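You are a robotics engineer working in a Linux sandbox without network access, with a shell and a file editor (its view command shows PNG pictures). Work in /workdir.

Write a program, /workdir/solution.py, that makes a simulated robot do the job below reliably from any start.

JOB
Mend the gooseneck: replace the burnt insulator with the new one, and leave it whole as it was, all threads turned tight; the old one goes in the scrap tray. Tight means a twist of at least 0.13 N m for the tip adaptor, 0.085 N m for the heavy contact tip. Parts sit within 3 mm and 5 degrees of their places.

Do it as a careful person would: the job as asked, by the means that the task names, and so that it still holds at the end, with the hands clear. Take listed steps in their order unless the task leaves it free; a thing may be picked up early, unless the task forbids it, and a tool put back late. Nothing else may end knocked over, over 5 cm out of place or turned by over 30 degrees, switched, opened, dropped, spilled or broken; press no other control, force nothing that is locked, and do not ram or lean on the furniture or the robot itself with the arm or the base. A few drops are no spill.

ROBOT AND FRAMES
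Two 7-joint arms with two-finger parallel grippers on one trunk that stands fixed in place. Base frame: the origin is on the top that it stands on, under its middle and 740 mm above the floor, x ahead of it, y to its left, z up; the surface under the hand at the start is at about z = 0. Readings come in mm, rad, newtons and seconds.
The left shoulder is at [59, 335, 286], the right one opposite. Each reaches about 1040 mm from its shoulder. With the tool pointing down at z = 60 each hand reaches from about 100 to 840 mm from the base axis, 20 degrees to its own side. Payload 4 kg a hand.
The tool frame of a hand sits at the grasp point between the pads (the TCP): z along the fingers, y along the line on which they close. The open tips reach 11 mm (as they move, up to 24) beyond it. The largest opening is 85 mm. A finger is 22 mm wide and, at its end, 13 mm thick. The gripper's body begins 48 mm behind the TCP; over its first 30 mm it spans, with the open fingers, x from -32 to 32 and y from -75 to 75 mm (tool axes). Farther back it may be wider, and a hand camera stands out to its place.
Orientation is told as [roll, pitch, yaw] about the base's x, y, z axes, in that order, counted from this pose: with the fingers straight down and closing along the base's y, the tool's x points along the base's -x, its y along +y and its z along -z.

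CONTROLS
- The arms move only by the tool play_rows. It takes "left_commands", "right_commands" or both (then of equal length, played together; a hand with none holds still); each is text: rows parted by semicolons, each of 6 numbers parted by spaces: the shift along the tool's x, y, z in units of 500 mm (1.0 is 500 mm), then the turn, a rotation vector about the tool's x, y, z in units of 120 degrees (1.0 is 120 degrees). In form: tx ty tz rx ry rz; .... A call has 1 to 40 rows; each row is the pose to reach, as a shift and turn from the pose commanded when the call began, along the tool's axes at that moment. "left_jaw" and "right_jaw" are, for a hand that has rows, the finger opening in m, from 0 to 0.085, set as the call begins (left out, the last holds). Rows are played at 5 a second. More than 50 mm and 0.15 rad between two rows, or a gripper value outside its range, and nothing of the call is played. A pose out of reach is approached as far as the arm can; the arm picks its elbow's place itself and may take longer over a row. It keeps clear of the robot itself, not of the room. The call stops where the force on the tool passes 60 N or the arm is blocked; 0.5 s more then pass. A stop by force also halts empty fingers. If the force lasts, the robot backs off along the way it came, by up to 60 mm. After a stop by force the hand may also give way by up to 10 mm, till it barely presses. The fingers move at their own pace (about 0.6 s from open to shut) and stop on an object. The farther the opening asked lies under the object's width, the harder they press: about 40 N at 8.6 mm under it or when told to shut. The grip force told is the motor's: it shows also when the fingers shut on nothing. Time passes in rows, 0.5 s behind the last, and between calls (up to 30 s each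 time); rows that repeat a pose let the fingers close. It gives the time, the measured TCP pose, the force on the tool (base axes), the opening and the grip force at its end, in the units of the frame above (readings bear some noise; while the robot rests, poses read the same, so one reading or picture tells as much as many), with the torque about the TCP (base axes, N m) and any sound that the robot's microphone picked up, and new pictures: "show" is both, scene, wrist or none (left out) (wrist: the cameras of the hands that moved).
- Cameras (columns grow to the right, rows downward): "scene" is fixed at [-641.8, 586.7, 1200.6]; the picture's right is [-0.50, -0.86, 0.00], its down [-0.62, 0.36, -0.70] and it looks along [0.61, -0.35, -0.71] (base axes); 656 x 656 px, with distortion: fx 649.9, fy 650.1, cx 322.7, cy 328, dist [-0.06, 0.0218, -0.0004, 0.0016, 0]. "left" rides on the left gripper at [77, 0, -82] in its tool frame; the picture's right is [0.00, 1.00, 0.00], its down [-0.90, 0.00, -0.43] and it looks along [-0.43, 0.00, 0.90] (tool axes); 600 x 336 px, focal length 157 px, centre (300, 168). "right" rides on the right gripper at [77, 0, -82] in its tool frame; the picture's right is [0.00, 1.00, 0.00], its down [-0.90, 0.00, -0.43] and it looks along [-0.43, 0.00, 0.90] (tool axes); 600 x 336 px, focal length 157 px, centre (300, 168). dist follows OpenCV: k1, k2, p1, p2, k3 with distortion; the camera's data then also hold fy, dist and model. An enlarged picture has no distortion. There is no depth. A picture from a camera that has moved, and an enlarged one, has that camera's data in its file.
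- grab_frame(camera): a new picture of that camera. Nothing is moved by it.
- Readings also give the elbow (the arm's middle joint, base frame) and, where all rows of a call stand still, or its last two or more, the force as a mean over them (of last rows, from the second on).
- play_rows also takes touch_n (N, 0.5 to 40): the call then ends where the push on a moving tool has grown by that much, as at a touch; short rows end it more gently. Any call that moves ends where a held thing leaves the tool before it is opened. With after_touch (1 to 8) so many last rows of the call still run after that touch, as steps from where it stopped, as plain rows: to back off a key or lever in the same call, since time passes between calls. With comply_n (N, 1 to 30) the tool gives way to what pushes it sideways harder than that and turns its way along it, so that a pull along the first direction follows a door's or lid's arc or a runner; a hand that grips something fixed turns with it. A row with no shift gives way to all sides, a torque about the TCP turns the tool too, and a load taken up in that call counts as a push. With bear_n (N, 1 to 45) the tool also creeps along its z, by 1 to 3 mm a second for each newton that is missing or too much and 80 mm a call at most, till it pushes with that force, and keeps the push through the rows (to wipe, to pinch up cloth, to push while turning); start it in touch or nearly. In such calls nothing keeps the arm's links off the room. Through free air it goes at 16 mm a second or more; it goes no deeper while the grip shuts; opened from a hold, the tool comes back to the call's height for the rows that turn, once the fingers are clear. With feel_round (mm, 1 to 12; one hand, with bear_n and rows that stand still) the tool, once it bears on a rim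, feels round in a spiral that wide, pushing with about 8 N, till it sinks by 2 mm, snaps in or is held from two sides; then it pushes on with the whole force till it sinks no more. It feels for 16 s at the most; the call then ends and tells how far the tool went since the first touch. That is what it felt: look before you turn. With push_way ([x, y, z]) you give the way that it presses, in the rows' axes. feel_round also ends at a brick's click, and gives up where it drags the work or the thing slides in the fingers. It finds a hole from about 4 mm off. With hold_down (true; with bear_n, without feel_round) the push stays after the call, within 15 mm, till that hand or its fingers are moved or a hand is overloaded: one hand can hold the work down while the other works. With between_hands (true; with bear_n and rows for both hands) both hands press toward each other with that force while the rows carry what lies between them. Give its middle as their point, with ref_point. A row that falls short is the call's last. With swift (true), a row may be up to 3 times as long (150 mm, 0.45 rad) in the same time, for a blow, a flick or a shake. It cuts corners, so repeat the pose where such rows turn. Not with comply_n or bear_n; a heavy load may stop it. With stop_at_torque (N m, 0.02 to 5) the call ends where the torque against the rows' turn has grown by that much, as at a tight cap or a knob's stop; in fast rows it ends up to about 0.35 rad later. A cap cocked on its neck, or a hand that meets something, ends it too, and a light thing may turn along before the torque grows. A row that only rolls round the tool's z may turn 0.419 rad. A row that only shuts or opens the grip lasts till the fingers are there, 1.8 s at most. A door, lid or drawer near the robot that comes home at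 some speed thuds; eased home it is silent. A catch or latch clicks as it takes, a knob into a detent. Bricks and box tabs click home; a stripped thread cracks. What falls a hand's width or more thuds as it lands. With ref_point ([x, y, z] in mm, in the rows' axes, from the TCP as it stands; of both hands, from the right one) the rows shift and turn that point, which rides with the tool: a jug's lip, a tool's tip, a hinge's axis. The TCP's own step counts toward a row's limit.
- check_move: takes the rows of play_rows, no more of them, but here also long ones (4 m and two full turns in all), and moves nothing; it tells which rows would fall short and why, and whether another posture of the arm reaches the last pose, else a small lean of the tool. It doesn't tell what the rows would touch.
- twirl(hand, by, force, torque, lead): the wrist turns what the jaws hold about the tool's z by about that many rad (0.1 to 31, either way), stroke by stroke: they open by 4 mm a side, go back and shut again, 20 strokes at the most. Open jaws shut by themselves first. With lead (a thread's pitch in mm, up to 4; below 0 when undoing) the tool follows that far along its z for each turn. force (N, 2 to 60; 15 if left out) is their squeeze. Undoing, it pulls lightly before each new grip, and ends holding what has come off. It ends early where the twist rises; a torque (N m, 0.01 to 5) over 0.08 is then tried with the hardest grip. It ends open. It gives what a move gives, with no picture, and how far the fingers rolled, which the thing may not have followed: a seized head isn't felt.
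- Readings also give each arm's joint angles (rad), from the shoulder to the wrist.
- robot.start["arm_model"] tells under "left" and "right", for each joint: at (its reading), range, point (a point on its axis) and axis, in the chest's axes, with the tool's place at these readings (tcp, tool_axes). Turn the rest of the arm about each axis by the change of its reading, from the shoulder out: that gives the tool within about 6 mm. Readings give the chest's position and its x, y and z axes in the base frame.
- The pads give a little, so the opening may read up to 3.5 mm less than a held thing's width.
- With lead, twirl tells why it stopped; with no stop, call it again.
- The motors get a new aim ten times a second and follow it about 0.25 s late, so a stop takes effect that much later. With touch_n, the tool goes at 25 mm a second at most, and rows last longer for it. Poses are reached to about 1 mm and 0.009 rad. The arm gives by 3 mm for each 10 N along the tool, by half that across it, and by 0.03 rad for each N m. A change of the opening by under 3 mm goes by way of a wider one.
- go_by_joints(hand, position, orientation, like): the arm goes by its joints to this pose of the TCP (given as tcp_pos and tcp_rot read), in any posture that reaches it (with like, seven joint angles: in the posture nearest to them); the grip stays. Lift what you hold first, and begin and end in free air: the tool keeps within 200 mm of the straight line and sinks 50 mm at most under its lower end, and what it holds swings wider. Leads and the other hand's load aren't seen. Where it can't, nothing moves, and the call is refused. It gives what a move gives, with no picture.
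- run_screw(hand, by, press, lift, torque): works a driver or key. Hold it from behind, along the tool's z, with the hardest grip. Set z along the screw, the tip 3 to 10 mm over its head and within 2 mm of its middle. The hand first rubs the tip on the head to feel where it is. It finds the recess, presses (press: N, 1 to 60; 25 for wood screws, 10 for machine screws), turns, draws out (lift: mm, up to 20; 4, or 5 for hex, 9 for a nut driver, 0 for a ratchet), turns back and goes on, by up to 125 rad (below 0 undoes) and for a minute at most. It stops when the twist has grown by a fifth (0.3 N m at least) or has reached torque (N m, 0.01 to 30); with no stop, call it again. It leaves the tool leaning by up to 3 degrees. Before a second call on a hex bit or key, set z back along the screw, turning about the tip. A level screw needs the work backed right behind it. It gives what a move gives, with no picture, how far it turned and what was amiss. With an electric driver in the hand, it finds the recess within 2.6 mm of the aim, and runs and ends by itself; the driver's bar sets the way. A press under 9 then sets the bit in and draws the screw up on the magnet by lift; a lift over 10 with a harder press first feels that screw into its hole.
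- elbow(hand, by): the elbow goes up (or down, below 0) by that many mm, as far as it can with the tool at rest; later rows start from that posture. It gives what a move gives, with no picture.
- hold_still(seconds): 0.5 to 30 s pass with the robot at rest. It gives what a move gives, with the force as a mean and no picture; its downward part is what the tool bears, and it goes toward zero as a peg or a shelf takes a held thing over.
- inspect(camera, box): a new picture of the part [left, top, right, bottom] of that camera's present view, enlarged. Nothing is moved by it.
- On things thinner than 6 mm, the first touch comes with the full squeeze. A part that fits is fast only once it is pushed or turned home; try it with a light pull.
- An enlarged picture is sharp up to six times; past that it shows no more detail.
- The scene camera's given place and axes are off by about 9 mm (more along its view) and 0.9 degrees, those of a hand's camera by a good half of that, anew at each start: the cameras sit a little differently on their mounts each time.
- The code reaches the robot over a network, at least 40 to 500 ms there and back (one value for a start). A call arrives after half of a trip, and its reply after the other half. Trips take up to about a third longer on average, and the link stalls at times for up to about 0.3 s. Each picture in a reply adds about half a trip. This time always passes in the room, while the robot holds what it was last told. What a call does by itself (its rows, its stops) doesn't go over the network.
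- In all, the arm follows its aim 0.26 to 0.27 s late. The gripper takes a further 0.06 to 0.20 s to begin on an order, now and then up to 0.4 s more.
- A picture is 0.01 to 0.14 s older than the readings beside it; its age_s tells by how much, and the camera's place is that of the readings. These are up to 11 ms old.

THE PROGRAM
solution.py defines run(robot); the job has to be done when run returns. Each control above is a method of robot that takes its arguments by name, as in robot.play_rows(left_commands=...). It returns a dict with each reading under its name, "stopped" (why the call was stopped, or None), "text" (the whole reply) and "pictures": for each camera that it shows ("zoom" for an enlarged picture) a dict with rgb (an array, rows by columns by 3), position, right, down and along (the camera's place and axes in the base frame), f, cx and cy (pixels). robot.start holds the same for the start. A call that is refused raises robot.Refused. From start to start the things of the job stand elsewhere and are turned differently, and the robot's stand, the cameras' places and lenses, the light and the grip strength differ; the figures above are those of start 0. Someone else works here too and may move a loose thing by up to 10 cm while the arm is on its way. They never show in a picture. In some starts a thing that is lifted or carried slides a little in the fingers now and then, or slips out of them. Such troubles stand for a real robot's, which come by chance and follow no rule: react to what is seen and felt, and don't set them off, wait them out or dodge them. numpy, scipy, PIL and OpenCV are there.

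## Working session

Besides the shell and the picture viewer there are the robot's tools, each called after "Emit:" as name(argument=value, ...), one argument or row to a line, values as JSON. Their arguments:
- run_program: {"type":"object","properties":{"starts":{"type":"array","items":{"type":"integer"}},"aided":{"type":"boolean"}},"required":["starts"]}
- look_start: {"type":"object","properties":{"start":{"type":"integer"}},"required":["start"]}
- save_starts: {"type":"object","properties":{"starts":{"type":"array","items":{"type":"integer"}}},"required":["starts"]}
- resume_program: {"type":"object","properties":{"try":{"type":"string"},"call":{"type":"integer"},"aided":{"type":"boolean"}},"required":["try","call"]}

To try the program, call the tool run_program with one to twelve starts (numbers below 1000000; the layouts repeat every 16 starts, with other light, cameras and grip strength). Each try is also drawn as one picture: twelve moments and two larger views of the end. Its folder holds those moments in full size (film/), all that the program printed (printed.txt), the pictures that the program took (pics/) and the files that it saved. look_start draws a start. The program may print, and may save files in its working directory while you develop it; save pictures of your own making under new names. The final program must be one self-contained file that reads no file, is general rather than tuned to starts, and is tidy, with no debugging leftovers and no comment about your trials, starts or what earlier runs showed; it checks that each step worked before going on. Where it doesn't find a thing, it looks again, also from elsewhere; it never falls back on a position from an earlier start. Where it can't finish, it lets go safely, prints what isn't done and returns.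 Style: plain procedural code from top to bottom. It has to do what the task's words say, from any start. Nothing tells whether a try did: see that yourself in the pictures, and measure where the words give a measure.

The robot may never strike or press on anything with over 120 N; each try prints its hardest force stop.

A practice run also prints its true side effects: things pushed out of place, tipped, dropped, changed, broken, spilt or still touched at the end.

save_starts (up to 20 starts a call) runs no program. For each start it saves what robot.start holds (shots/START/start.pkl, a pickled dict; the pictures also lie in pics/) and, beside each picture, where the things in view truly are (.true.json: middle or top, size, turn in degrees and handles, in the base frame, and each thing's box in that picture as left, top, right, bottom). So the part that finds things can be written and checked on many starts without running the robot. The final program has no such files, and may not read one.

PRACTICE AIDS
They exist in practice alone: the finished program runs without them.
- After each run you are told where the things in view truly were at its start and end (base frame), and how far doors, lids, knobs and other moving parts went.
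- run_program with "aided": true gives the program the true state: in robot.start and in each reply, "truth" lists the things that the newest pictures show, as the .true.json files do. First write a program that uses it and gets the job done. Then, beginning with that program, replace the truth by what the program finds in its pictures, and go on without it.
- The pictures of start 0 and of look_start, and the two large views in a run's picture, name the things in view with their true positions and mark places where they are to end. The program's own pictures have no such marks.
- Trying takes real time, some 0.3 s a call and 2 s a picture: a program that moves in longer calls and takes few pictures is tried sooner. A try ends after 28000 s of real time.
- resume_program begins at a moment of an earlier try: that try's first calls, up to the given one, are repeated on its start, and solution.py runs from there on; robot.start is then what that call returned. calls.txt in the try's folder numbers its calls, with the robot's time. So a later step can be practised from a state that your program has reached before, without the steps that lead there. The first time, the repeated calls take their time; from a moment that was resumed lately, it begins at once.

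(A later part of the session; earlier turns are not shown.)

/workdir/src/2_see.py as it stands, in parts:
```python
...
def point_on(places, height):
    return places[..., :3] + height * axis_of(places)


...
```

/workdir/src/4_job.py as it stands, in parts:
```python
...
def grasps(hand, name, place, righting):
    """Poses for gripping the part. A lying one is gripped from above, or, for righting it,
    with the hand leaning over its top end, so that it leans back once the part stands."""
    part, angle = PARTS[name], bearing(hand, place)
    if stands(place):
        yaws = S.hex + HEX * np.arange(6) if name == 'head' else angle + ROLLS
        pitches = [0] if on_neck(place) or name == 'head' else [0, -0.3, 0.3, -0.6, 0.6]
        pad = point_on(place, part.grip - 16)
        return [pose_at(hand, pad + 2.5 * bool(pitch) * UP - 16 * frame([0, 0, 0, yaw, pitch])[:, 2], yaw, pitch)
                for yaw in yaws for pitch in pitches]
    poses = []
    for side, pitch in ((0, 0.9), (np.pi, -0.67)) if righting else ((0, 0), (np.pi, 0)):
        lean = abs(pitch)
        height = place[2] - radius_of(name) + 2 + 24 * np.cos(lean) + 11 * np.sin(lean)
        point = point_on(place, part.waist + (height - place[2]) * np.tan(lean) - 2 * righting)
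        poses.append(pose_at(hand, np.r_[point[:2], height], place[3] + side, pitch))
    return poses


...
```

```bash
            if not release(hand, np.r_[held_place(hand, S.aim[hand])[:2], 4, 0, 0]):
                search(name)
            if in_tray(name):
                return
            break
    raise Setback('the burnt insulator is not in the tray')


def put_on(name):
    """Sets the part on the gooseneck; the head as far as the start of its thread."""
    hand = S.worker
    seat = home_of(name) + (THREAD * Z if name == 'head' else 0)
    take(name, hand)
    goal = go(hand, ranked(hand, upright_poses(hand, seat), opening(name), seat), PARTS[name].draw)
    if goal is None:
        raise Setback('the hand does not get over the gooseneck')
    check_load(hand)
    press = dict(bear_n=10, push_way=(-UP @ S.axes[hand]).tolist())
    if lower(hand, goal, 3, 2.5) > (3 if name == 'nozzle' else 1.5):
        play(hand, [S.aim[hand]] * 3, feel_round=4, **press)
    if name == 'nozzle':
        play(hand, [S.aim[hand]] * 10, **press)
    if tool(hand)[0][2] - goal[2] > 4.5:
        raise Setback('the %s does not go on' % name)
    if not release(hand, seat) or S.place[name][2] - seat[2] > 2.5:
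        raise Setback('the %s does not sit in its place' % name)


def back_off():
    """After a setback: sets down what is held and lifts the hand clear."""
    for hand in HANDS:
        if S.neck is None or S.resting[hand]:
            continue
        if S.load[hand]:
            check_load(hand)
            shift(hand, np.clip(290 - S.aim[hand][2], 0, PARTS[S.load[hand].name].draw) * Z, 12)
            set_down(hand, hand)
        else:
            set_jaw(hand, max(S.read[hand + '_grip_width'], 46))
            shift(hand, np.clip(260 - S.aim[hand][2], 0, 70) * Z, 15)


def persist(step, *arguments):
    """Tries a step several times. Tells whether it got done."""
    for attempt in range(7):
        try:
            if attempt:
                back_off()
            step(*arguments)
            return True
        except (Setback, S.robot.Refused) as setback:
            print('Setback:', setback)
    return False


def clear_hands():
    """Lets go of what is held, on the bench below if nowhere else, and draws the arms back."""
    for hand in HANDS:
        if S.load[hand]:
            lower(hand, np.r_[S.aim[hand][:2], 25], 0, 2.5)
            release(hand, held_place(hand, S.aim[hand]))
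        if S.neck is not None and not S.resting[hand]:
            rest(hand)


def begin(robot):
    S.robot, S.read = robot, dict(robot.start)
    S.aim, S.axes, S.wood, S.place, S.last_seen = {}, {}, {}, {}, {}
    S.neck = S.tray = S.leaflet = None
    S.views, S.aligned = [], set()
    S.bare = np.zeros(GRID.shape[:2], bool)
    S.mount = {hand: np.zeros(6) for hand in HANDS}
    S.load = dict.fromkeys(HANDS)
    S.resting = dict.fromkeys(HANDS, False)
    S.first_view = {hand: (make_view(hand, robot.start['pictures'][hand]), tool(hand)) for hand in HANDS}
    for hand in HANDS:
        take_measured_aim(hand)


def run(robot):
    begin(robot)
    steps = [('find the gooseneck', find_the_gooseneck),
             ('measure the gooseneck', measure_the_gooseneck),
             ('take off the nozzle', take_off, 'nozzle'),
             ('take off the spatter guard', take_off, 'guard'),
             ('loosen the tip adaptor', loosen_adaptor),
             ('unscrew the adaptor with diffuser and tip', take_off_head),
             ('put the burnt insulator in the scrap tray', scrap_burnt_insulator),
             ('put on the new insulator', put_on, 'new insulator'),
             ('set in the adaptor with diffuser and tip', put_on, 'head'),
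             ('turn the threads tight', screw_in_head),
             ('put on the spatter guard', put_on, 'guard'),
             ('push on the nozzle', put_on, 'nozzle')]
    while steps and persist(*steps[0][1:]):
        steps.pop(0)
    if steps:
        persist(back_off)
    persist(clear_hands)
    print('Not done: %s.' % '; '.join(step[0] for step in steps) if steps else 'The gooseneck is mended.')
E
cat > dev/hooks.py <<'E'

# ================= dev hooks
import pickle, traceback, time as _time
np.set_printoptions(precision=2, suppress=True, linewidth=220)
D = SimpleNamespace(f=None, pics=[], truth={}, n=0, depth=0, stage='')
def log(*a):
    if D.f is None: D.f = open('log.txt', 'w')
    print('%6.1f #%d' % (S.read['time_s'], D.n), ' ' * D.depth, *a, file=D.f, flush=True)
TN = {'nozzle': 'push-on nozzle', 'guard': 'spatter guard', 'head': 'heavy contact tip', 'burnt insulator': 'burnt insulator', 'new insulator': 'insulator'}
def tr(name):
    t = D.truth.get(TN.get(name, name))
    return 'T(%s tilt %s yaw %s @%d)' % (t['centre'], t['tilt'], t['yaw'], t['n']) if t and 'centre' in t else 'T(-)'
_call = call
def call(name, **a):
    r = _call(name, **a); D.n += 1
    if 'pictures' in r and r['pictures']:
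        for t in r.get('truth') or []: D.truth[t['name']] = dict(t, n=D.n)
        for k, p in r['pictures'].items():
            if k == 'scene': continue
            q = {x: y for x, y in p.items() if x != 'rgb'}; h = a.get('camera', k)
            q.update(jpg=cv2.imencode('.png', p['rgb'])[1], hand=h, truth=r.get('truth'), n=D.n, stage=D.stage, mount=S.mount[h].copy(), wood=S.wood.get(h), aim=S.aim[h].copy(), place=dict(S.place), load=S.load[h] and vars(S.load[h]), neck=S.neck, tray=S.tray)
            D.pics.append(q)
    if name in ('play_rows', 'go_by_joints'):
        h = a.get('hand') or ('left' if 'left_commands' in a else 'right')
        notes = [l[:140] for l in r['text'].split('\n') if not l.startswith(('time', 'left_', 'right_', 'chest', 'stops so far')) and 'allow' not in l]
        notes = ['TOUCH' if 'as much as was asked' in l else l for l in notes]
        log('.', h[0], np.array(r[h + '_tcp_pos']), np.array(r[h + '_tcp_rot']), 'F', r[h + '_force'], 'Mz', r[h + '_moment'][2], 'w', r[h + '_grip_width'], {k: v for k, v in a.items() if 'commands' not in k and k not in ('like', 'push_way', 'position', 'orientation')} or '', notes or '')
        if 'left the tool' in (r['stopped'] or ''): log('TROUBLE drop')
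    if name == 'check_move' and 'every row' not in r['text']: log('. check', r['text'][:200].replace('\n', ' '))
    return r
def wrap(fname, after=None):
    f = globals()[fname]
    def g(*a, **k):
        short = [x if isinstance(x, (str, int, float, bool)) else x if isinstance(x, np.ndarray) and x.size < 7 else '[%d]' % len(x) if isinstance(x, list) else '_' for x in a]
        if after is None: log('>', fname, *short); D.stage = fname + ' ' + ' '.join(x for x in short if isinstance(x, str))
        D.depth += 1
        try: r = f(*a, **k)
        except Setback as e:
            if not getattr(e, 'told', 0): log('SETBACK', e); e.told = 1
            raise
        finally: D.depth -= 1
        if after: log('=', fname, *short, '->', after(r, *a))
        return r
    globals()[fname] = g
for n in 'find_the_gooseneck measure_the_gooseneck take_off loosen_adaptor take_off_head scrap_burnt_insulator put_on screw_in_head back_off clear_hands search align_camera grab set_down release rest unscrew look_for_tray'.split(): wrap(n)
def _mid(name, p): return point_on(p, length_of(name) / 2 if name != 'head' else 52.5)
wrap('refine', lambda r, v, name, *a: '%.2f mid %s %s %s' % (r[1], _mid(name, r[0]), r[0][3:], tr(name)))
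wrap('go', lambda r, *a: r)
wrap('lower', lambda r, *a: '%.1f' % r)
wrap('twist', lambda r, *a: '%.3f' % r)
wrap('calibrate', lambda r, *a: (r, S.mount[a[0][0].hand] * [1, 1, 1, 1e3, 1e3, 1e3]))
wrap('wrist_limit', lambda r, h, *a: np.degrees(r - bearing(h, S.neck)).round())
for n, t in (('find_tray', 'scrap tray'), ('find_gooseneck', 'push-on nozzle'), ('find_leaflet', 'leaflet')): wrap(n, lambda r, *a, t=t: '%s %s' % (r, tr(t)))
_run = run
def run(robot):
    try: _run(robot)
    except SystemExit: pass
    except Exception: print(traceback.format_exc()[-900:]); log(traceback.format_exc())
    finally:
        pickle.dump(D.pics, open('pics.pkl', 'wb')); np.save('bare.npy', S.bare)
E
cat > mk.sh <<'E'
#!/bin/sh
# mk.sh final | mk.sh dev [extra files]
cd /workdir
if [ "$1" = final ]; then cat src/*.py > solution.py; else shift; cat src/*.py dev/hooks.py "$@" > solution.py; fi
python3 -m py_compile solution.py && rm -rf __pycache__
E
rm -f mk2.sh mk3.sh; ./mk.sh dev; wc -l solution.py; python3 -m pyflakes solution.py 2>&1 | head
```

```text
1263 solution.py
python3.13: No module named pyflakes
```

```bash
cd /workdir && python3 - <<'E'
s=open('src/4_job.py').read()
s=s.replace("point = point_on(place, part.waist + (height - place[2]) * np.tan(lean) - 2 * righting)","point = point_on(place, part.waist - 8.5 + 24 * np.sin(lean) + 11 * np.cos(lean))")
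open('src/4_job.py','w').write(s)
E
./mk.sh dev
```

```text
(no output)
```

Emit:
run_program(
  starts=[2,4],
  aided=true,
)

```text
start 2: the program ran to its end; ended at 2050 s after 1694 calls; force stops 0; side effects: none; picture: runs/023_start2/film.png
truly, at the start (base frame, mm): insulator middle [258.0, -177.0, 8.0], turned -85.0 degrees; push-on nozzle middle [158.0, -155.0, 165.0], turned 90.0 degrees
truly, at the end (base frame, mm): heavy contact tip middle [158.0, -155.0, 182.0], turned 43.0 degrees; push-on nozzle middle [158.0, -155.0, 165.0], turned 133.0 degrees; burnt insulator middle [39.0, 172.0, 12.0], turned 74.0 degrees; scrap top [47.0, 164.0, 4.0], turned 75.0 degrees
Setback: the left hand does not get to the tray
The gooseneck is mended.

start 4: the program ran to its end; ended at 354 s after 180 calls; force stops 0; side effects: none; picture: runs/023_start4/film.png
truly, at the start (base frame, mm): insulator middle [203.0, -194.0, 8.0], turned 160.0 degrees; heavy contact tip middle [203.0, -285.0, 182.0], turned -45.0 degrees; push-on nozzle middle [203.0, -285.0, 165.0], turned -45.0 degrees; scrap top [442.0, -482.0, 4.0], turned -56.0 degrees; leaflet middle [319.0, -28.0, 133.0], turned -41.0 degrees; inlet guide middle [337.0, -547.0, 20.0], turned -47.0 degrees; grooved drive roll middle [493.0, -221.0, 10.0], turned -51.0 degrees; scrap tray middle [442.0, -482.0, 13.0], turned -56.0 degrees
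truly, at the end (base frame, mm): insulator middle [203.0, -194.0, 8.0], turned 160.0 degrees; gas diffuser middle [146.0, -245.0, 32.0], turned -42.0 degrees; spatter guard middle [88.0, -189.0, 7.0], turned -17.0 degrees; tip adaptor middle [146.0, -245.0, 20.0], turned -42.0 degrees; heavy contact tip middle [146.0, -245.0, 52.0], turned -41.0 degrees; push-on nozzle middle [296.0, -219.0, 40.0], turned -59.0 degrees; burnt insulator middle [203.0, -285.0, 133.0], turned -45.0 degrees; scrap top [442.0, -482.0, 4.0], turned -56.0 degrees; leaflet middle [319.0, -28.0, 133.0], turned -41.0 degrees
Setback: the left arm was held up
Setback: there is no free spot for the head
Setback: there is no free spot for the head
Setback: there is no free spot for the head
Setback: there is no free spot for the head
Setback: there is no free spot for the head
Setback: there is no free spot for the head
Setback: there is no free spot for the head
Setback: there is no free spot for the head
Setback: there is no free spot for the head
Setback: there is no free spot for the head
Setback: there is no free spot for the head
Setback: there is no free spot for the head
Setback: there is no free spot for the head
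Not done: unscrew the adaptor with diffuser and tip; put the burnt insulator in the scrap tray; put on the new insulator; set in the adaptor with diffuser and tip; turn the threads tight; put on the spatter guard; push on the nozzle.
```

```bash
cd /workdir && grep -vE "^ *[0-9.]+ #[0-9]+ +\. " runs/023_start2/log.txt | cut -c1-200 | head -120
```

```text
   0.0 #0  > find_the_gooseneck
  20.6 #18   = find_gooseneck [6] -> [ 155.   -155.      1.55] T([158.0, -155.0, 165.0] tilt 0 yaw 90.0 @18)
  20.6 #18  > measure_the_gooseneck
  20.6 #18    > rest right
  32.8 #21   = go left [17] -> [ 155.   -155.    245.      3.52    0.  ]
  32.8 #21   > align_camera left nozzle
  34.3 #23    = go left [2] -> [ 155.   -155.    290.      3.52    0.  ]
  34.3 #24    = refine _ nozzle _ [2] -> 0.82 mid [ 154.75 -155.75  165.  ] [0. 0.] T([158.0, -155.0, 165.0] tilt 0 yaw 90.0 @24)
  38.0 #27    = go left [2] -> [ 154.75 -155.75  290.      4.52    0.  ]
  38.0 #28    = refine _ nozzle _ [2] -> 0.80 mid [ 156.   -158.25  165.  ] [0. 0.] T([158.0, -155.0, 165.0] tilt 0 yaw 90.0 @28)
  43.0 #31    = go left [2] -> [ 156.   -158.25  265.      2.52    0.  ]
  43.0 #32    = refine _ nozzle _ [2] -> 0.81 mid [ 156. -153.  165.] [0. 0.] T([158.0, -155.0, 165.0] tilt 0 yaw 90.0 @32)
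  48.0 #35    = go left [2] -> [ 156.   -153.    245.      4.52    0.  ]
  48.0 #36    = refine _ nozzle _ [2] -> 0.79 mid [ 156.   -158.25  165.  ] [0. 0.] T([158.0, -155.0, 165.0] tilt 0 yaw 90.0 @36)
  51.6 #38    = go left [2] -> [ 156.   -158.25  245.      3.52    0.  ]
  51.6 #39    = refine _ nozzle _ [2] -> 0.85 mid [ 154.5  -155.75  165.  ] [0. 0.] T([158.0, -155.0, 165.0] tilt 0 yaw 90.0 @39)
  51.6 #39    = calibrate [5] nozzle [5] -> ((array([ 157.66, -155.68,  125.  ,    0.  ,    0.  ]), np.float64(0.090346153268625)), array([ 1.12, -2.39, -0.3 ,  0.73, -0.04, -0.18]))
  51.6 #39    = refine _ nozzle _ [2] -> 0.82 mid [ 157.66 -155.93  165.  ] [0. 0.] T([158.0, -155.0, 165.0] tilt 0 yaw 90.0 @39)
  51.6 #39    = refine _ nozzle _ [2] -> 0.79 mid [ 157.66 -155.68  165.  ] [0. 0.] T([158.0, -155.0, 165.0] tilt 0 yaw 90.0 @39)
  51.6 #39    = refine _ nozzle _ [2] -> 0.80 mid [ 157.66 -155.43  165.  ] [0. 0.] T([158.0, -155.0, 165.0] tilt 0 yaw 90.0 @39)
  51.6 #39    = refine _ nozzle _ [2] -> 0.78 mid [ 157.66 -155.43  165.  ] [0. 0.] T([158.0, -155.0, 165.0] tilt 0 yaw 90.0 @39)
  51.6 #39    = refine _ nozzle _ [2] -> 0.85 mid [ 157.66 -155.68  165.  ] [0. 0.] T([158.0, -155.0, 165.0] tilt 0 yaw 90.0 @39)
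  51.6 #39    = calibrate [5] nozzle [5] -> ((array([ 157.68, -155.58,  125.  ,    0.  ,    0.  ]), np.float64(0.225516691593082)), array([ 1.34, -2.35, -0.98,  1.55, -1.68, -1.12]))
  51.6 #39   = find_gooseneck [9] [ 155.   -155.      1.55] -> [ 160.   -160.      1.58] T([158.0, -155.0, 165.0] tilt 0 yaw 90.0 @39)
  51.6 #41   = wrist_limit left -1 -> 20.0
  51.6 #43   = wrist_limit left 1 -> 341.0
  51.6 #43   = find_tray [9] -> [ 45.  170.    1.3] T([47.0, 164.0, 13.0] tilt 0 yaw 75.0 @39)
  51.6 #43   = find_leaflet [9] -> [ -70.   -300.      1.31] T([-170.0, -283.0, 133.0] tilt 0 yaw 75.0 @39)
  51.6 #43  > take_off nozzle
  51.6 #43   > grab nozzle left True
  56.8 #45    = go left [17] 55 46 -> [ 157.68 -155.58  190.      3.53    0.  ]
  56.8 #46    = refine _ nozzle _ [1] 1.0 -> 0.86 mid [ 157.68 -155.58  164.75] [0. 0.] T([158.0, -155.0, 165.0] tilt 0 yaw 90.0 @46)
  62.4 #49    = lower left [ 157.68 -155.58  189.75    3.53    0.  ] 0 4 -> 0.4
  66.8 #51   > set_down left left
  70.4 #53    = go left [6] 35 -> [  50.12 -179.68   65.35    4.36    0.  ]
  75.4 #55    = lower left [  50.12 -179.68   65.35    4.36    0.  ] 4 2.5 -> 0.0
  75.4 #55    > release left [  50. -180.    0.    0.    0.]
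  78.3 #58     = refine _ nozzle _ [2] 1.0 -> 0.84 mid [  48.25 -179.25   40.  ] [0. 0.] T([48.0, -179.0, 40.0] tilt 0 yaw 141.0 @58)
  78.3 #58  > take_off guard
  78.3 #58   > grab guard left True
  81.3 #60    = go left [17] 55 38.6 -> [ 157.68 -155.58  197.5     4.23    0.  ]
  81.3 #61    = refine _ guard _ [1] 1.0 -> 0.74 mid [ 157.68 -155.58  177.75] [0. 0.] T([158.0, -155.0, 178.0] tilt 0 yaw 90.0 @61)
  86.8 #64    = lower left [ 157.68 -155.58  197.25    4.23    0.  ] 0 4 -> -0.3
  90.3 #66   > set_down left left
  93.4 #68    = go left [6] 35 -> [ 175.04 -264.97   26.25    3.87    0.  ]
  98.5 #70    = lower left [ 175.04 -264.97   26.25    3.87    0.  ] 4 2.5 -> 0.3
  98.5 #70    > release left [ 175. -265.    0.    0.    0.]
 101.2 #73     = refine _ guard _ [2] 1.0 -> 0.91 mid [ 174.75 -264.      7.  ] [0. 0.] T([175.0, -263.0, 7.0] tilt 0 yaw 70.0 @73)
 101.2 #73  > loosen_adaptor
 104.4 #75   = go left [5] 55 36.4 -> [ 157.68 -155.58  198.5     3.67    0.  ]
 104.4 #76   = refine _ head _ [1] 1.0 -> 0.52 mid [ 157.68 -155.58  181.25] [0. 0.] T([158.0, -155.0, 182.0] tilt 0 yaw 90.0 @76)
 117.0 #79   = lower left [ 157.68 -155.58  166.  ] 0 4 -> -0.2
 123.3 #84  > take_off_head
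 123.3 #84   > grab head left True
 125.3 #86    = go left [6] 55 36.4 -> [ 157.68 -155.58  197.25    0.01    0.  ]
 125.3 #87    = refine _ head _ [1] 1.0 -> 0.51 mid [ 157.68 -155.58  181.5 ] [0. 0.] T([158.0, -155.0, 182.0] tilt 0 yaw 120.0 @87)
 130.9 #90    = lower left [ 157.68 -155.58  197.5     0.01    0.  ] 0 4 -> -0.5
 132.1 #91    > unscrew left
 219.7 #125   = go left [17] 35 -> [ 174.81 -264.     71.      3.17    0.  ]
 224.8 #127   = lower left [ 174.81 -264.     71.      3.17    0.  ] 4 2.5 -> -1.0
 224.8 #127   > release left [ 174.75 -264.      2.5     0.      0.  ]
 227.5 #130    = refine _ head _ [2] 1.0 -> 0.66 mid [ 175.   -265.25   55.  ] [0. 0.] T([175.0, -265.0, 55.0] tilt 0 yaw 121.0 @130)
 227.5 #130  > scrap_burnt_insulator
 227.5 #130   > grab burnt insulator left False
 230.3 #132    = go left [17] 55 39.0 -> [ 157.68 -155.58  151.5     3.18    0.  ]
 230.3 #133    = refine _ burnt insulator _ [1] 1.0 -> 0.64 mid [ 157.68 -155.58  132.  ] [0. 0.] T([158.0, -155.0, 133.0] tilt 0 yaw 90.0 @133)
 235.8 #136    = lower left [ 157.68 -155.58  150.5     3.18    0.  ] 0 4 -> 0.0
 238.7 #138   = go left [8] 90 -> None
 238.7 #138   SETBACK the left hand does not get to the tray
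 238.7 #138  > back_off
 240.5 #139   > set_down left left
 243.2 #141    = go left [6] 35 -> [260.61 -80.04  26.9    3.08   0.  ]
 248.3 #143    = lower left [260.61 -80.04  26.9    3.08   0.  ] 4 2.5 -> -1.2
 248.3 #143    > release left [260. -80.   0.   0.   0.]
 251.0 #146     = refine _ burnt insulator _ [2] 1.0 -> 0.77 mid [258.75 -81.75   8.  ] [0. 0.] T([259.0, -81.0, 8.0] tilt 0 yaw 85.0 @146)
 251.0 #146  > scrap_burnt_insulator
 251.0 #146   > grab burnt insulator left False
 253.1 #148    = go left [60] 55 39.0 -> [258.75 -81.75  26.5    3.08   0.  ]
 253.1 #149    = refine _ burnt insulator _ [2] 1.0 -> 0.74 mid [259.   -81.75   8.  ] [0. 0.] T([259.0, -81.0, 8.0] tilt 0 yaw 85.0 @149)
 258.6 #152    = lower left [259.   -81.75  26.5    3.08   0.  ] 0 4 -> 0.0
 264.9 #156   = go left [8] 90 -> [ 54.83 167.43  28.86   2.89  -0.6 ]
 264.9 #157   = find_tray [1] -> [ 40.  160.    1.3] T([47.0, 164.0, 13.0] tilt 0 yaw 75.0 @157)
 273.3 #159   = lower left [ 54.83 167.43  28.86   2.89  -0.6 ] 8 3 -> 3.1
 273.3 #159   > release left [ 41.7  171.23   4.     0.     0.  ]
 276.2 #162    = refine _ burnt insulator _ [2] 1.0 -> 0.41 mid [ 39.95 171.48  12.  ] [0. 0.] T([39.0, 172.0, 12.0] tilt 0 yaw 74.0 @162)
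 276.2 #162  > put_on new insulator
 276.2 #162   > grab new insulator left True
 283.2 #164    = go left [47] 55 39.0 -> [ 255.  -175.    26.5    3.     0. ]
 283.2 #165    = refine _ new insulator _ [2] 1.0 -> 0.96 mid [ 258.25 -178.5     8.  ] [0. 0.] T([258.0, -177.0, 8.0] tilt 0 yaw -85.0 @165)
 285.1 #167    = go left [48] 55 39.0 -> [ 258.25 -178.5    26.5     3.      0.  ]
 285.1 #168    = refine _ new insulator _ [2] 1.0 -> 0.97 mid [ 258.25 -178.25    8.  ] [0. 0.] T([258.0, -177.0, 8.0] tilt 0 yaw -85.0 @168)
 290.6 #171    = lower left [ 258.25 -178.25   26.5     3.      0.  ] 0 4 -> -0.8
 295.7 #175   = go left [17] 35 -> [ 156.82 -155.31  150.8     2.83    0.  ]
 299.5 #177   = lower left [ 156.82 -155.31  150.8     2.83    0.  ] 3 2.5 -> 15.2
 304.2 #178   > release left [ 157.68 -155.58  125.      0.      0.  ]
 307.2 #181    = refine _ new insulator _ [1] 1.0 -> 0.92 mid [ 157.68 -155.58  130.5 ] [0. 0.] T([159.0, -155.0, 133.0] tilt 0 yaw -94.0 @181)
 307.2 #181  > put_on head
 307.2 #181   > grab head left True
 309.8 #183    = go left [6] 55 36.4 -> [ 175.   -265.25   71.      3.17    0.  ]
 309.8 #184    = refine _ head _ [2] 1.0 -> 0.66 mid [ 175.   -265.75   55.  ] [0. 0.] T([175.0, -265.0, 55.0] tilt 0 yaw 121.0 @184)
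 315.4 #187    = lower left [ 175.   -265.75   71.      3.17    0.  ] 0 4 -> -0.9
 320.7 #191   = go left [17] 35 -> [ 157.23 -155.6   202.4     3.18    0.  ]
 325.5 #193   = lower left [ 157.23 -155.6   202.4     3.18    0.  ] 3 2.5 -> 3.5
 327.8 #194   > release left [ 157.68 -155.58  134.5     0.      0.  ]
 330.9 #197    = refine _ head _ [1] 1.0 -> 0.48 mid [ 157.68 -155.58  185.75] [0. 0.] T([158.0, -155.0, 186.0] tilt 0 yaw 122.0 @197)
 330.9 #197  > screw_in_head
 332.7 #199   = go left [6] 55 36.4 -> [ 157.68 -155.58  201.75    3.18    0.  ]
 332.7 #200   = refine _ head _ [1] 1.0 -> 0.49 mid [ 157.68 -155.58  185.75] [0. 0.] T([158.0, -155.0, 186.0] tilt 0 yaw 122.0 @200)
 337.4 #202   = lower left [ 157.68 -155.58  201.75    3.18    0.  ] 0 4 -> -0.7
 344.1 #208   = twist left -> 0.002
 428.8 #235   = twist left -> 0.007
 436.3 #242   = twist left -> 0.012
 443.8 #249   = twist left -> 0.012
 451.3 #256   = twist left -> 0.035
 458.8 #263   = twist left -> 0.032
 466.3 #270   = twist left -> 0.060
 473.9 #277   = twist left -> 0.075
 481.4 #284   = twist left -> 0.067
 488.9 #291   = twist left -> 0.083
 496.4 #298   = twist left -> 0.068
```

```bash
cd /workdir && grep -B14 -A6 "held up" runs/023_start4/log.txt | cut -c1-260
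```

```text
 230.4 #143     . l [ 203.  -283.7  201.4] [ 0.    0.   -1.67] F [0.7, 8.4, 1.1] Mz -0.03 w 12.3  
 232.0 #144     . l [ 202.9 -283.7  201.4] [ 0.    0.   -1.67] F [1.9, 2.2, 0.1] Mz -0.01 w 12.3 {'touch_n': 4} ['TOUCH']
 233.1 #145     . l [ 203.  -283.7  201.4] [ 0.    0.   -1.67] F [0.7, 7.3, 1.2] Mz -0.01 w 12.3  
 239.7 #146     . l [ 202.7 -286.5  200.8] [-0.    0.01  1.46] F [-0.1, 0.4, -0.5] Mz 0.01 w 26.0 {'left_jaw': 0.026} 
 241.3 #147     . l [ 202.6 -286.5  200.4] [-0.    0.01  1.47] F [0.4, -0.5, 0.2] Mz -0.02 w 11.9 {'left_jaw': 0.0} 
 246.9 #148     . l [ 203.  -283.8  200.9] [ 0.    0.01 -1.67] F [0.8, 7.0, 2.0] Mz -0.05 w 11.9  
 248.6 #149     . l [ 203.  -283.8  200.9] [ 0.    0.01 -1.67] F [1.5, 3.3, 0.8] Mz 0.0 w 11.9 {'touch_n': 4} ['TOUCH']
 249.7 #150     . l [ 203.  -283.8  200.9] [ 0.    0.01 -1.67] F [2.0, 4.0, 1.1] Mz 0.03 w 11.9  
 256.1 #151     . l [ 202.6 -286.8  201.5] [-0.    0.    1.47] F [0.4, 0.0, 0.1] Mz 0.02 w 25.8 {'left_jaw': 0.026} 
 257.6 #152     . l [ 202.7 -286.8  201.5] [-0.    0.    1.47] F [-0.1, 0.0, 0.1] Mz 0.04 w 12.2 {'left_jaw': 0.0} 
 263.1 #153     . l [ 202.8 -284.4  202.2] [ 0.    0.01 -1.67] F [1.2, 3.4, 2.2] Mz 0.0 w 12.2  
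 264.8 #154     . l [ 202.9 -284.9  205. ] [-0.    0.01 -1.67] F [1.1, 3.6, -0.3] Mz -0.04 w 12.2 {'touch_n': 4} 
 266.7 #155    . l [ 202.7 -286.5  241.9] [ 0.   -0.   -1.68] F [-0.4, 0.0, -0.3] Mz -0.04 w 12.2  
 268.9 #157    . l [ 143.8 -244.2  213.8] [ 0.   -0.01 -1.76] F [0.2, -0.4, -0.9] Mz -0.01 w 12.2  ['left hand out of reach, approached as far as the arm can: row 4 (row 4: the arm would meet the other arm; short by 20.0 mm and 0.017 rad)']
 268.9 #157    SETBACK the left arm was held up
 268.9 #157  > back_off
 270.4 #158   . l [ 142.7 -244.3  248.1] [ 0.   -0.01 -1.76] F [-0.3, -0.4, -1.0] Mz -0.01 w 12.2  
 270.4 #158   > set_down left left
 270.4 #158    = go left [0] 35 -> None
 270.4 #158    = go left [0] 35 -> None
 270.4 #158    = go left [0] 35 -> None
```

```bash
cd /workdir && sed -n '/> screw_in_head/,$p' runs/023_start2/log.txt | grep -E "twist|torque|=|>" | awk '{printf "%s ", ($4=="twist"? $NF : "\n" $0 "\n")}' | cut -c1-420 | head -50; grep -E "#13[78] " runs/023_start2/log.txt | cut -c1-260
```

```text
 330.9 #197  > screw_in_head
 
 332.7 #199   = go left [6] 55 36.4 -> [ 157.68 -155.58  201.75    3.18    0.  ]
 
 332.7 #200   = refine _ head _ [1] 1.0 -> 0.49 mid [ 157.68 -155.58  185.75] [0. 0.] T([158.0, -155.0, 186.0] tilt 0 yaw 122.0 @200)
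 
 337.4 #202   = lower left [ 157.68 -155.58  201.75    3.18    0.  ] 0 4 -> -0.7
 0.002 
 353.2 #211   . l [ 157.9 -154.8  201.2] [ 0.   -0.01  1.08] F [-0.8, 2.6, -0.3] Mz 0.04 w 12.4 {'stop_at_torque': 0.1} 
 
 365.4 #214   . l [ 157.8 -155.   201.4] [ 0.   -0.    1.07] F [0.0, 0.5, 2.0] Mz 0.06 w 12.2 {'stop_at_torque': 0.1} 
 
 377.7 #217   . l [ 158.4 -154.3  200.1] [ 0.   -0.01  1.08] F [-1.0, 3.2, -0.7] Mz 0.06 w 12.1 {'stop_at_torque': 0.1} 
 
 390.1 #220   . l [ 158. -155.  200.] [-0.    0.    1.08] F [-0.5, 1.6, 3.7] Mz -0.01 w 11.9 {'stop_at_torque': 0.1} 
 
 402.2 #223   . l [ 158.1 -154.9  198.9] [ 0.   -0.    1.08] F [0.6, 0.9, 0.2] Mz -0.02 w 12.1 {'stop_at_torque': 0.1} 
 
 414.1 #226   . l [ 158.3 -154.7  198.1] [-0.    0.    1.08] F [-0.1, 3.4, 0.1] Mz -0.04 w 12.0 {'stop_at_torque': 0.1} 
 
 422.1 #229   . l [ 157.7 -155.8  198.9] [-0.  -0.  -2.2] F [-0.2, 0.5, 0.5] Mz -0.05 w 12.2 {'stop_at_torque': 0.1} ['stopped in row 3 (left hand): the torque grew by the amount asked; the commanded pose is now the measured one']
 0.007 0.012 0.012 0.035 0.032 0.060 0.075 0.067 0.083 0.068 0.088 0.113 0.118 0.117 0.130 0.112 0.100 0.132 0.118 0.110 
 577.3 #372   . l [ 157.4 -155.7  198.9] [ 0.   -0.   -2.36] F [-0.5, -0.1, -0.4] Mz -0.02 w 13.4 {'stop_at_torque': 0.1} ['stopped in row 2 (left hand): the torque grew by the amount asked; the commanded pose is now the measured one']
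 0.003 0.100 0.067 0.078 0.028 -0.005 -0.023 -0.060 -0.052 -0.097 -0.055 0.132 0.145 0.138 0.103 0.098 0.095 0.105 0.112 0.100 
 733.9 #515   . l [ 157.9 -155.1  199.2] [-0.   -0.   -2.53] F [0.6, 0.8, 0.3] Mz -0.1 w 13.8 {'stop_at_torque': 0.1} ['stopped in row 2 (left hand): the torque grew by the amount asked; the commanded pose is now the measured one']
 0.000 0.082 -0.020 -0.045 -0.018 -0.038 -0.073 -0.093 -0.058 0.098 0.127 0.120 0.143 0.110 0.107 0.112 0.115 0.113 0.082 0.075 
 891.8 #658   . l [ 158.  -155.1  199.3] [0.  0.  3.1] F [0.2, -0.1, 1.0] Mz -0.06 w 12.0 {'stop_at_torque': 0.1} ['stopped in row 6 (left hand): the torque grew by the amount asked; the commanded pose is now the measured one']
 0.042 0.145 0.148 0.148 0.132 0.132 0.120 0.113 0.107 0.085 0.093 0.033 -0.007 -0.043 -0.057 -0.065 -0.077 -0.100 0.028 0.150 
1048.1 #801   . l [ 158.2 -155.   199.7] [-0.   -0.   -2.27] F [-0.4, 1.3, 0.8] Mz 0.14 w 12.4 {'stop_at_torque': 0.1} ['stopped in row 2 (left hand): the torque grew by the amount asked; the commanded pose is now the measured one']
 0.128 0.160 0.122 0.132 0.125 0.130 0.127 0.070 0.068 0.070 -0.002 -0.002 -0.047 -0.047 -0.073 -0.090 0.005 0.123 0.180 0.172 
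1204.8 #944   . l [ 158.1 -155.2  200.3] [-0.   -0.   -2.44] F [-0.2, -0.5, -0.2] Mz 0.08 w 12.6 {'stop_at_torque': 0.1} ['stopped in row 2 (left hand): the torque grew by the amount asked; the commanded pose is now the measured one']
 0.105 0.155 0.132 0.150 0.117 0.107 0.075 0.033 0.045 -0.037 -0.027 -0.067 -0.082 -0.093 0.003 0.135 0.180 0.162 0.137 0.145 
1361.5 #1087   . l [ 157.8 -155.2  200.2] [ 0.   0.  -2.6] F [0.1, -1.3, -0.7] Mz 0.01 w 13.7 {'stop_at_torque': 0.1} ['stopped in row 2 (left hand): the torque grew by the amount asked; the commanded pose is now the measured one']
 0.075 0.155 0.108 0.088 0.087 0.060 -0.027 -0.042 -0.053 -0.050 -0.087 -0.072 0.008 0.142 0.157 0.173 0.133 0.158 0.170 0.115 
1519.1 #1230   . l [ 158.  -154.9  201.4] [ 0.    0.   -1.72] F [1.6, 0.0, 0.5] Mz -0.11 w 13.5 {'stop_at_torque': 0.1} ['stopped in row 2 (left hand): the torque grew by the amount asked; the commanded pose is now the measured one']
 0.008 0.097 0.037 0.012 -0.027 -0.053 -0.062 -0.093 -0.115 -0.052 0.143 0.167 0.165 0.160 0.152 0.118 0.127 0.118 0.107 0.052 
1674.7 #1373   . l [ 157.9 -155.2  199.9] [ 0.   -0.   -1.89] F [0.2, -0.1, 0.5] Mz -0.14 w 13.6 {'stop_at_torque': 0.1} ['stopped in row 2 (left hand): the torque grew by the amount asked; the commanded pose is now the measured one']
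 -0.092 -0.037 -0.105 -0.047 -0.083 -0.120 -0.033 0.085 0.162 0.155 0.170 0.168 0.148 0.107 0.138 0.117 0.065 0.023 0.015 -0.030 
1830.2 #1516   . l [ 157.8 -155.   200. ] [-0.    0.   -2.35] F [0.0, -0.1, 0.3] Mz -0.06 w 12.3 {'stop_at_torque': 0.1} ['stopped in row 4 (left hand): the torque grew by the amount asked; the commanded pose is now the measured one']
 -0.047 0.162 0.175 0.137 0.152 0.130 0.150 0.127 0.110 0.113 0.072 0.028 0.023 -0.028 -0.060 -0.060 -0.088 -0.060 0.125 0.217 
1984.1 #1658   = refine _ head _ [1] 1.0 -> 0.50 mid [ 157.68 -155.58  181.5 ] [0. 0.] T([158.0, -155.0, 182.0] tilt 0 yaw 43.0 @1658)
 
1984.1 #1658  > put_on guard
 
1984.1 #1658   > grab guard left True
 
1987.3 #1660    = go left [51] 55 38.6 -> [ 174.75 -264.     26.5     3.17    0.  ]
 
1987.3 #1661    = refine _ guard _ [2] 1.0 -> 0.88 mid [ 173.75 -264.75    7.  ] [0. 0.] T([174.0, -264.0, 7.0] tilt 0 yaw 70.0 @1661)
 237.1 #137    . l [ 158.3 -155.8  150.9] [-0.    0.   -3.11] F [-0.7, 0.7, 0.5] Mz 0.02 w 20.9 {'left_jaw': 0.0} 
 238.7 #138    . l [ 159.3 -156.   186.7] [ 0.    0.   -3.11] F [0.8, -0.2, 0.2] Mz -0.01 w 20.9  
 238.7 #138   = go left [8] 90 -> None
 238.7 #138   SETBACK the left hand does not get to the tray
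 238.7 #138  > back_off
```

```bash
cd /workdir && grep -E "check|rest|= go|wrist_limit" runs/023_start4/log.txt | cut -c1-260 | head -30; grep -E "#(19|20) " runs/023_start4/log.txt | cut -c1-200
```

```text
  26.0 #18    > rest right
  39.9 #21   = go left [17] -> [ 205.   -285.    245.      3.56    0.  ]
  42.0 #23    = go left [2] -> [ 205.   -285.    290.      3.56    0.  ]
  47.0 #27    = go left [2] -> [ 202.25 -284.25  290.      4.56    0.  ]
  53.4 #31    = go left [2] -> [ 202.25 -284.5   265.      2.56    0.  ]
  59.5 #35    = go left [2] -> [ 202.25 -284.    245.      4.56    0.  ]
  64.1 #38    = go left [2] -> [ 202.   -285.    245.      3.56    0.  ]
  64.1 #40    . check left hand would fall short: row 20, 21, 22, 23, 24, 25, 26, 27, 28, 29, 30, 31, 32 (row 20: the arm would meet the other arm; short by 0.0 mm and 0.192 rad; another posture of the arm reaches the last
  64.1 #41   = wrist_limit left -1 -> 138.0
  64.1 #43   = wrist_limit left 1 -> 341.0
  71.0 #45    = go left [17] 55 46 -> [ 202.52 -284.4   190.      3.56    0.  ]
  86.5 #53    = go left [6] 35 -> [ 295.2  -219.95   64.9     3.38    0.  ]
  98.8 #60    = go left [17] 55 38.6 -> [ 202.52 -284.4   197.5     3.56    0.  ]
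 109.4 #67     . check left hand would fall short: row 3 (row 3: the arm would meet the other arm; short by 181.0 mm and 0.0 rad; another posture of the arm reaches the last pose)
 109.4 #68     . check left hand would fall short: row 3 (row 3: the arm would meet the other arm; short by 182.0 mm and 0.0 rad; another posture of the arm reaches the last pose)
 109.4 #69     . check left hand would fall short: row 3 (row 3: the arm would meet the other arm; short by 222.0 mm and 0.0 rad; another posture of the arm reaches the last pose)
 109.4 #70     . check left hand would fall short: row 3 (row 3: the arm would meet the other arm; short by 224.0 mm and 0.0 rad; another posture of the arm reaches the last pose)
 109.4 #71     . check left hand would fall short: row 4 (row 4: the arm would meet the other arm; short by 211.0 mm and 0.0 rad; another posture of the arm reaches the last pose)
 109.4 #72     . check left hand would fall short: row 4 (row 4: the arm would meet the other arm; short by 212.0 mm and 0.0 rad; another posture of the arm reaches the last pose)
 109.4 #73     . check left hand would fall short: row 3 (row 3: the arm would meet the other arm; short by 187.0 mm and 0.0 rad; another posture of the arm reaches the last pose)
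 109.4 #74     . check left hand would fall short: row 3 (row 3: the arm would meet the other arm; short by 187.0 mm and 0.0 rad; another posture of the arm reaches the last pose)
 109.4 #75     . check left hand would fall short: row 6 (row 6: the arm would meet the other arm; short by 229.0 mm and 0.0 rad; no clear posture reaches the last pose from here; it does with the tool turned by [-0.262, -0
 109.4 #76     . check left hand would fall short: row 5, 6 (row 5: the arm would meet the other arm; short by 11.0 mm and 0.192 rad; no clear posture reaches the last pose from here; it does with the tool turned by [-0.262
 109.4 #77     . check left hand would fall short: row 5, 6, 7 (row 5: the arm would meet the other arm; short by 4.0 mm and 0.07 rad; no clear posture reaches the last pose from here; it does with the tool turned by [-0.45
 109.4 #78     . check left hand would fall short: row 5, 6, 7 (row 5: the arm would meet the other arm; short by 14.0 mm and 0.279 rad; no clear posture reaches the last pose from here; it does with the tool turned by [-0.
 109.4 #78    = go left [6] 35 -> None
 109.4 #79     . check left hand would fall short: row 2, 3, 4 (row 2: the arm would meet the other arm; short by 37.0 mm and 0.122 rad; another posture of the arm reaches the last pose)
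 109.4 #80     . check left hand would fall short: row 2, 3, 4 (row 2: the arm would meet the other arm; short by 18.0 mm and 0.07 rad; another posture of the arm reaches the last pose)
 109.4 #81     . check left hand would fall short: row 2, 3, 4 (row 2: the arm would meet the other arm; short by 8.0 mm and 0.052 rad; another posture of the arm reaches the last pose)
 109.4 #82     . check left hand would fall short: row 3, 4 (row 3: the arm would meet the other arm; short by 56.0 mm and 0.332 rad; another posture of the arm reaches the last pose)
  35.3 #19     . r [ 128.1 -549.8  450.3] [-0.   -0.    1.87] F [0.9, 0.4, -0.6] Mz 0.02 w 85.1 {'hand': 'right'} 
```

```bash
cd /workdir && sed -n '/#229 /,/#400 /p' runs/023_start2/log.txt | awk '/twist/{print "   twist", $NF; next}{printf "%s", $0}' | sed -E 's/ +/ /g' | cut -c1-170 | head -26; for r in 016_start2 017_start18 017_start25 017_start28 017_start9; do echo $r; grep -E " (tighten|do) " runs/$r/log.txt | tail -9| sed -E 's/err \[[^]]*\] \[[^]]*\]//' | cut -c1-130; done; ls runs/023_start2; sed -n 228,240p runs/023_start2/calls.txt | cut -c1-200
```

```text
 422.1 #229 . l [ 157.7 -155.8 198.9] [-0. -0. -2.2] F [-0.2, 0.5, 0.5] Mz -0.05 w 12.2 {'stop_at_torque': 0.1} ['stopped in row 3 (left hand): the torque grew by the amo
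 429.6 #236 . l [ 157.7 -155.7 198.9] [ 0. -0. -2.25] F [-0.1, 0.4, 0.7] Mz 0.11 w 12.2 twist 0.012
 437.1 #243 . l [ 157.6 -155.7 198.9] [ 0. -0. -2.31] F [-0.3, 0.3, -0.1] Mz 0.05 w 12.2 twist 0.012
 444.6 #250 . l [ 157.6 -155.7 198.9] [ 0. -0. -2.37] F [-1.2, -0.3, -0.1] Mz 0.12 w 12.2 twist 0.035
 452.1 #257 . l [ 157.6 -155.6 198.9] [ 0. -0. -2.43] F [0.6, 1.0, 0.0] Mz 0.08 w 12.2 twist 0.032
 459.6 #264 . l [ 157.5 -155.5 198.8] [-0. -0. -2.49] F [0.6, 2.8, 1.1] Mz 0.13 w 12.2 twist 0.060
 467.2 #271 . l [ 157.4 -155.4 198.8] [ 0. 0. -2.55] F [-0.7, 3.3, 1.5] Mz 0.17 w 12.2 twist 0.075
 474.8 #278 . l [ 157.4 -155.5 198.8] [-0. 0. -2.61] F [-0.8, 2.9, 0.0] Mz 0.18 w 12.2 twist 0.067
 482.3 #285 . l [ 157.3 -155.4 198.8] [-0. 0. -2.67] F [-0.9, 3.2, 0.8] Mz 0.19 w 12.2 twist 0.083
 489.8 #292 . l [ 157.2 -155.4 198.7] [-0. 0. -2.73] F [-0.7, 2.6, 0.8] Mz 0.25 w 12.6 twist 0.068
 497.3 #299 . l [ 157.2 -155.4 198.7] [-0.01 0. -2.79] F [-1.6, 2.9, 0.6] Mz 0.23 w 12.3 twist 0.088
 504.8 #306 . l [ 157.1 -155.3 198.7] [-0.01 -0. -2.84] F [-1.4, 3.8, 0.9] Mz 0.24 w 12.3 twist 0.113
 512.3 #313 . l [ 157. -155.3 198.7] [-0. -0. -2.91] F [-0.2, 3.0, 1.0] Mz 0.27 w 12.3 twist 0.118
 519.8 #320 . l [ 156.8 -155.4 198.9] [-0.01 -0. -2.96] F [-1.4, 3.8, 0.4] Mz 0.34 w 12.3 twist 0.117
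 527.3 #327 . l [ 157. -155.3 198.9] [-0. -0.01 -3.03] F [-2.6, 3.6, 2.1] Mz 0.31 w 12.3 twist 0.130
 534.8 #334 . l [ 156.9 -155.2 198.9] [-0. -0.01 -3.08] F [-0.1, 0.5, -0.5] Mz 0.28 w 12.7 twist 0.112
 542.3 #341 . l [ 156.9 -155.1 198.9] [-0. -0. 3.14] F [-0.5, 0.3, -0.3] Mz 0.34 w 12.7 twist 0.100
 549.8 #348 . l [ 157.1 -155.1 198.9] [-0. -0. 3.08] F [-1.7, 1.9, 0.8] Mz 0.28 w 13.4 twist 0.132
 557.4 #355 . l [ 157.2 -155. 198.5] [-0. -0. 3.02] F [-0.8, 2.8, 0.0] Mz 0.28 w 13.4 twist 0.118
 564.9 #362 . l [ 157.2 -154.9 198.5] [ 0. -0. 2.95] F [-0.3, 2.3, 0.2] Mz 0.17 w 13.5 twist 0.110
 572.4 #369 . l [ 157.4 -154.9 198.5] [-0. -0.01 2.9 ] F [0.7, 0.9, -0.7] Mz 0.21 w 13.5 575.2 #370 . l [ 157.4 -155.6 198.9] [ 0. -0. -2.35] F [0.3, 0.6, -0.4] Mz 0.01 w
 584.8 #379 . l [ 157.6 -155.5 198.9] [ 0. -0. -2.41] F [-0.2, 0.5, 0.2] Mz 0.22 w 13.4 twist 0.100
 592.3 #386 . l [ 157.5 -155.5 198.9] [ 0. -0. -2.47] F [0.9, 0.0, 0.3] Mz 0.14 w 13.4 twist 0.067
 599.8 #393 . l [ 157.5 -155.4 198.9] [ 0. -0. -2.52] F [-0.3, 0.0, 0.3] Mz 0.12 w 13.4 twist 0.078
 607.3 #400 . l [ 157.6 -155.3 198.9] [-0. -0. -2.59] F [0.1, 0.1, -0.2] Mz 0.08 w 13.4 
016_start2
249.1 do [ 158.2 -155.   200.3]  F [-0.1, 0.4, 0.1] M [0.01, 0.01, -0.01] w 11.9 ['stops so far: 1, the hardest at 60 N']
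259.7 do [ 158.1 -155.2  199.7]  F [0.9, 3.8, -0.1] M [-0.04, -0.08, 0.03] w 12.0 ['stops so far: 1, the hardest at 60 N']
266.2 do [ 157.9 -155.5  199.8]  F [1.2, 0.7, 0.3] M [0.01, -0.02, -0.01] w 11.8 ['stops so far: 1, the hardest at 60 N', 'stopped
267.2 tighten [ 157.9 -155.5  199.8]  F [0.3, -0.1, -0.4] M [-0.01, -0.03, 0.09] w 11.8 ['stops so far: 1, the hardest at 60 N']
268.1 tighten [ 157.8 -155.5  199.8]  F [0.4, 0.6, -0.3] M [0.01, -0.02, 0.17] w 11.8 ['stops so far: 1, the hardest at 60 N']
268.9 tighten [ 157.8 -155.3  199.8]  F [0.2, -3.2, 0.3] M [0.0, 0.01, 0.18] w 11.8 ['stops so far: 1, the hardest at 60 N']
269.7 tighten [ 157.8 -155.3  199.8]  F [0.8, -2.9, -0.2] M [0.02, -0.01, 0.17] w 11.8 ['stops so far: 1, the hardest at 60 N']
270.6 tighten [ 157.8 -155.2  199.8]  F [-0.3, -0.2, 2.9] M [0.0, 0.05, 0.21] w 12.5 ['stops so far: 1, the hardest at 60 N']
271.4 tighten [ 157.8 -155.2  199.8]  F [-0.3, -0.7, 0.4] M [0.0, 0.06, 0.31] w 12.5 ['stops so far: 1, the hardest at 60 N']
017_start18
269.4 do [ 160.6 -154.1  202.3]  F [4.6, 4.1, 1.1] M [0.16, -0.19, 0.03] w 12.0 []
280.8 do [ 159.6 -154.5  201.4]  F [3.5, 5.3, -0.4] M [0.16, -0.16, 0.02] w 11.6 []
293.0 do [ 160.3 -154.   200.5]  F [0.0, 0.4, -0.7] M [-0.02, 0.0, -0.09] w 11.8 ['stopped in row 24 (left hand): the torque grew 
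294.6 tighten [ 160.5 -154.1  200.4]  F [0.6, 0.0, -0.4] M [0.0, -0.03, 0.02] w 11.8 []
295.6 tighten [ 160.5 -154.4  200.4]  F [-0.2, -0.4, 0.3] M [-0.03, 0.02, 0.1] w 11.8 []
296.6 tighten [ 160.5 -154.5  200.4]  F [2.0, -3.2, 0.4] M [0.03, 0.03, 0.12] w 11.8 []
297.6 tighten [ 160.5 -154.9  200.4]  F [1.9, -4.1, -0.2] M [0.0, -0.03, 0.18] w 11.8 []
298.6 tighten [ 160.6 -155.2  200.4]  F [0.1, -4.8, -0.7] M [-0.08, -0.05, 0.23] w 11.8 []
299.7 tighten [ 160.6 -155.4  200.4]  F [0.6, -5.4, 0.3] M [-0.13, 0.01, 0.28] w 11.8 []
017_start25
233.0 do [ 158.  -154.6  199.2]  F [3.3, 1.3, 2.4] M [0.1, -0.14, 0.01] w 11.7 []
243.5 do [ 158.2 -154.   198.1]  F [0.2, 4.3, 1.7] M [0.12, -0.16, 0.02] w 12.1 []
254.3 do [ 157.9 -154.1  197.6]  F [0.6, 4.2, 2.7] M [-0.03, -0.03, 0.03] w 12.1 []
260.8 do [ 157.8 -155.6  197.6]  F [0.3, -0.3, 1.1] M [0.0, 0.01, -0.06] w 12.0 ['stopped in row 3 (left hand): the torque grew by
261.6 tighten [ 157.8 -155.6  197.6]  F [-0.9, -0.1, 1.4] M [0.02, -0.01, 0.12] w 12.0 []
262.4 tighten [ 157.7 -155.6  197.6]  F [0.3, 0.7, -0.1] M [0.0, 0.0, 0.1] w 12.0 []
263.2 tighten [ 157.7 -155.6  197.6]  F [0.1, 0.4, 0.0] M [0.0, -0.02, 0.25] w 12.0 []
264.0 tighten [ 157.6 -155.6  197.6]  F [-1.0, -0.1, 0.6] M [0.01, 0.02, 0.15] w 12.0 []
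264.8 tighten [ 157.6 -155.5  197.6]  F [-0.1, -0.7, 1.1] M [0.02, -0.04, 0.26] w 12.4 []
017_start28
267.7 do [ 158.3 -153.8  203.4]  F [0.3, 5.5, 3.0] M [0.1, -0.09, 0.02] w 11.8 []
279.4 do [ 158.  -154.5  202.4]  F [1.9, 2.4, 0.9] M [0.11, -0.13, 0.02] w 12.1 []
286.5 do [ 157.6 -156.1  201.8]  F [0.5, 0.0, 0.6] M [-0.04, 0.01, -0.06] w 12.2 ['stopped in row 3 (left hand): the torque grew b
287.8 tighten [ 157.6 -156.   201.8]  F [0.4, 0.3, 0.7] M [0.01, 0.07, 0.08] w 12.2 []
288.9 tighten [ 157.5 -156.   201.8]  F [-0.3, 0.3, 0.4] M [0.01, 0.01, 0.2] w 12.2 []
289.8 tighten [ 157.4 -156.   201.8]  F [-0.4, 0.0, 0.7] M [-0.02, 0.01, 0.11] w 12.2 []
290.8 tighten [ 157.4 -155.9  201.8]  F [-1.8, 0.1, 0.1] M [0.0, 0.02, 0.23] w 12.2 []
291.8 tighten [ 157.4 -155.8  201.8]  F [-0.7, 0.2, 0.1] M [-0.01, -0.01, 0.25] w 12.2 []
292.8 tighten [ 157.3 -155.9  201.8]  F [-1.4, 2.3, 2.6] M [0.05, -0.01, 0.29] w 12.2 []
017_start9
306.8 tighten [ 158.9 -155.4  201.3]  F [-0.5, -0.1, -0.2] M [0.0, 0.02, -0.04] w 0.0 []
307.8 tighten [ 159.2 -155.4  201.4]  F [0.8, -0.4, 0.7] M [-0.01, 0.01, 0.02] w 0.0 []
308.6 tighten [ 159.  -155.4  201.7]  F [0.1, -0.6, -0.4] M [0.0, 0.0, 0.0] w 0.0 []
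309.5 tighten [ 158.3 -156.   202.1]  F [0.3, -0.9, -0.5] M [0.0, 0.03, -0.02] w 0.0 []
310.3 tighten [ 159.  -155.   202.2]  F [0.1, 0.2, 0.5] M [-0.01, 0.01, 0.02] w 0.0 []
311.1 tighten [ 158.8 -154.9  201.9]  F [-0.3, 0.3, 0.0] M [0.01, 0.02, 0.01] w 0.0 []
312.0 tighten [ 159.2 -154.2  202.9]  F [0.6, 0.3, -0.3] M [-0.02, 0.02, -0.03] w 0.0 []
312.8 tighten [ 159.5 -155.7  202.3]  F [-0.3, -0.2, -0.7] M [0.02, 0.01, 0.0] w 0.0 []
313.6 tighten [ 159.3 -155.7  202. ]  F [0.1, 0.2, -1.1] M [-0.01, 0.0, -0.01] w 0.0 []
bare.npy
calls.txt
film
film.png
log.txt
pics
pics.pkl
printed.txt
solution.py
228 421.0 s play_rows
229 422.1 s play_rows
230 423.2 s hold_still
231 424.3 s hold_still
232 425.4 s hold_still
233 426.6 s hold_still
234 427.7 s hold_still
235 428.8 s hold_still
236 429.6 s play_rows
237 430.7 s hold_still
238 431.8 s hold_still
239 432.9 s hold_still
240 434.1 s hold_still
```

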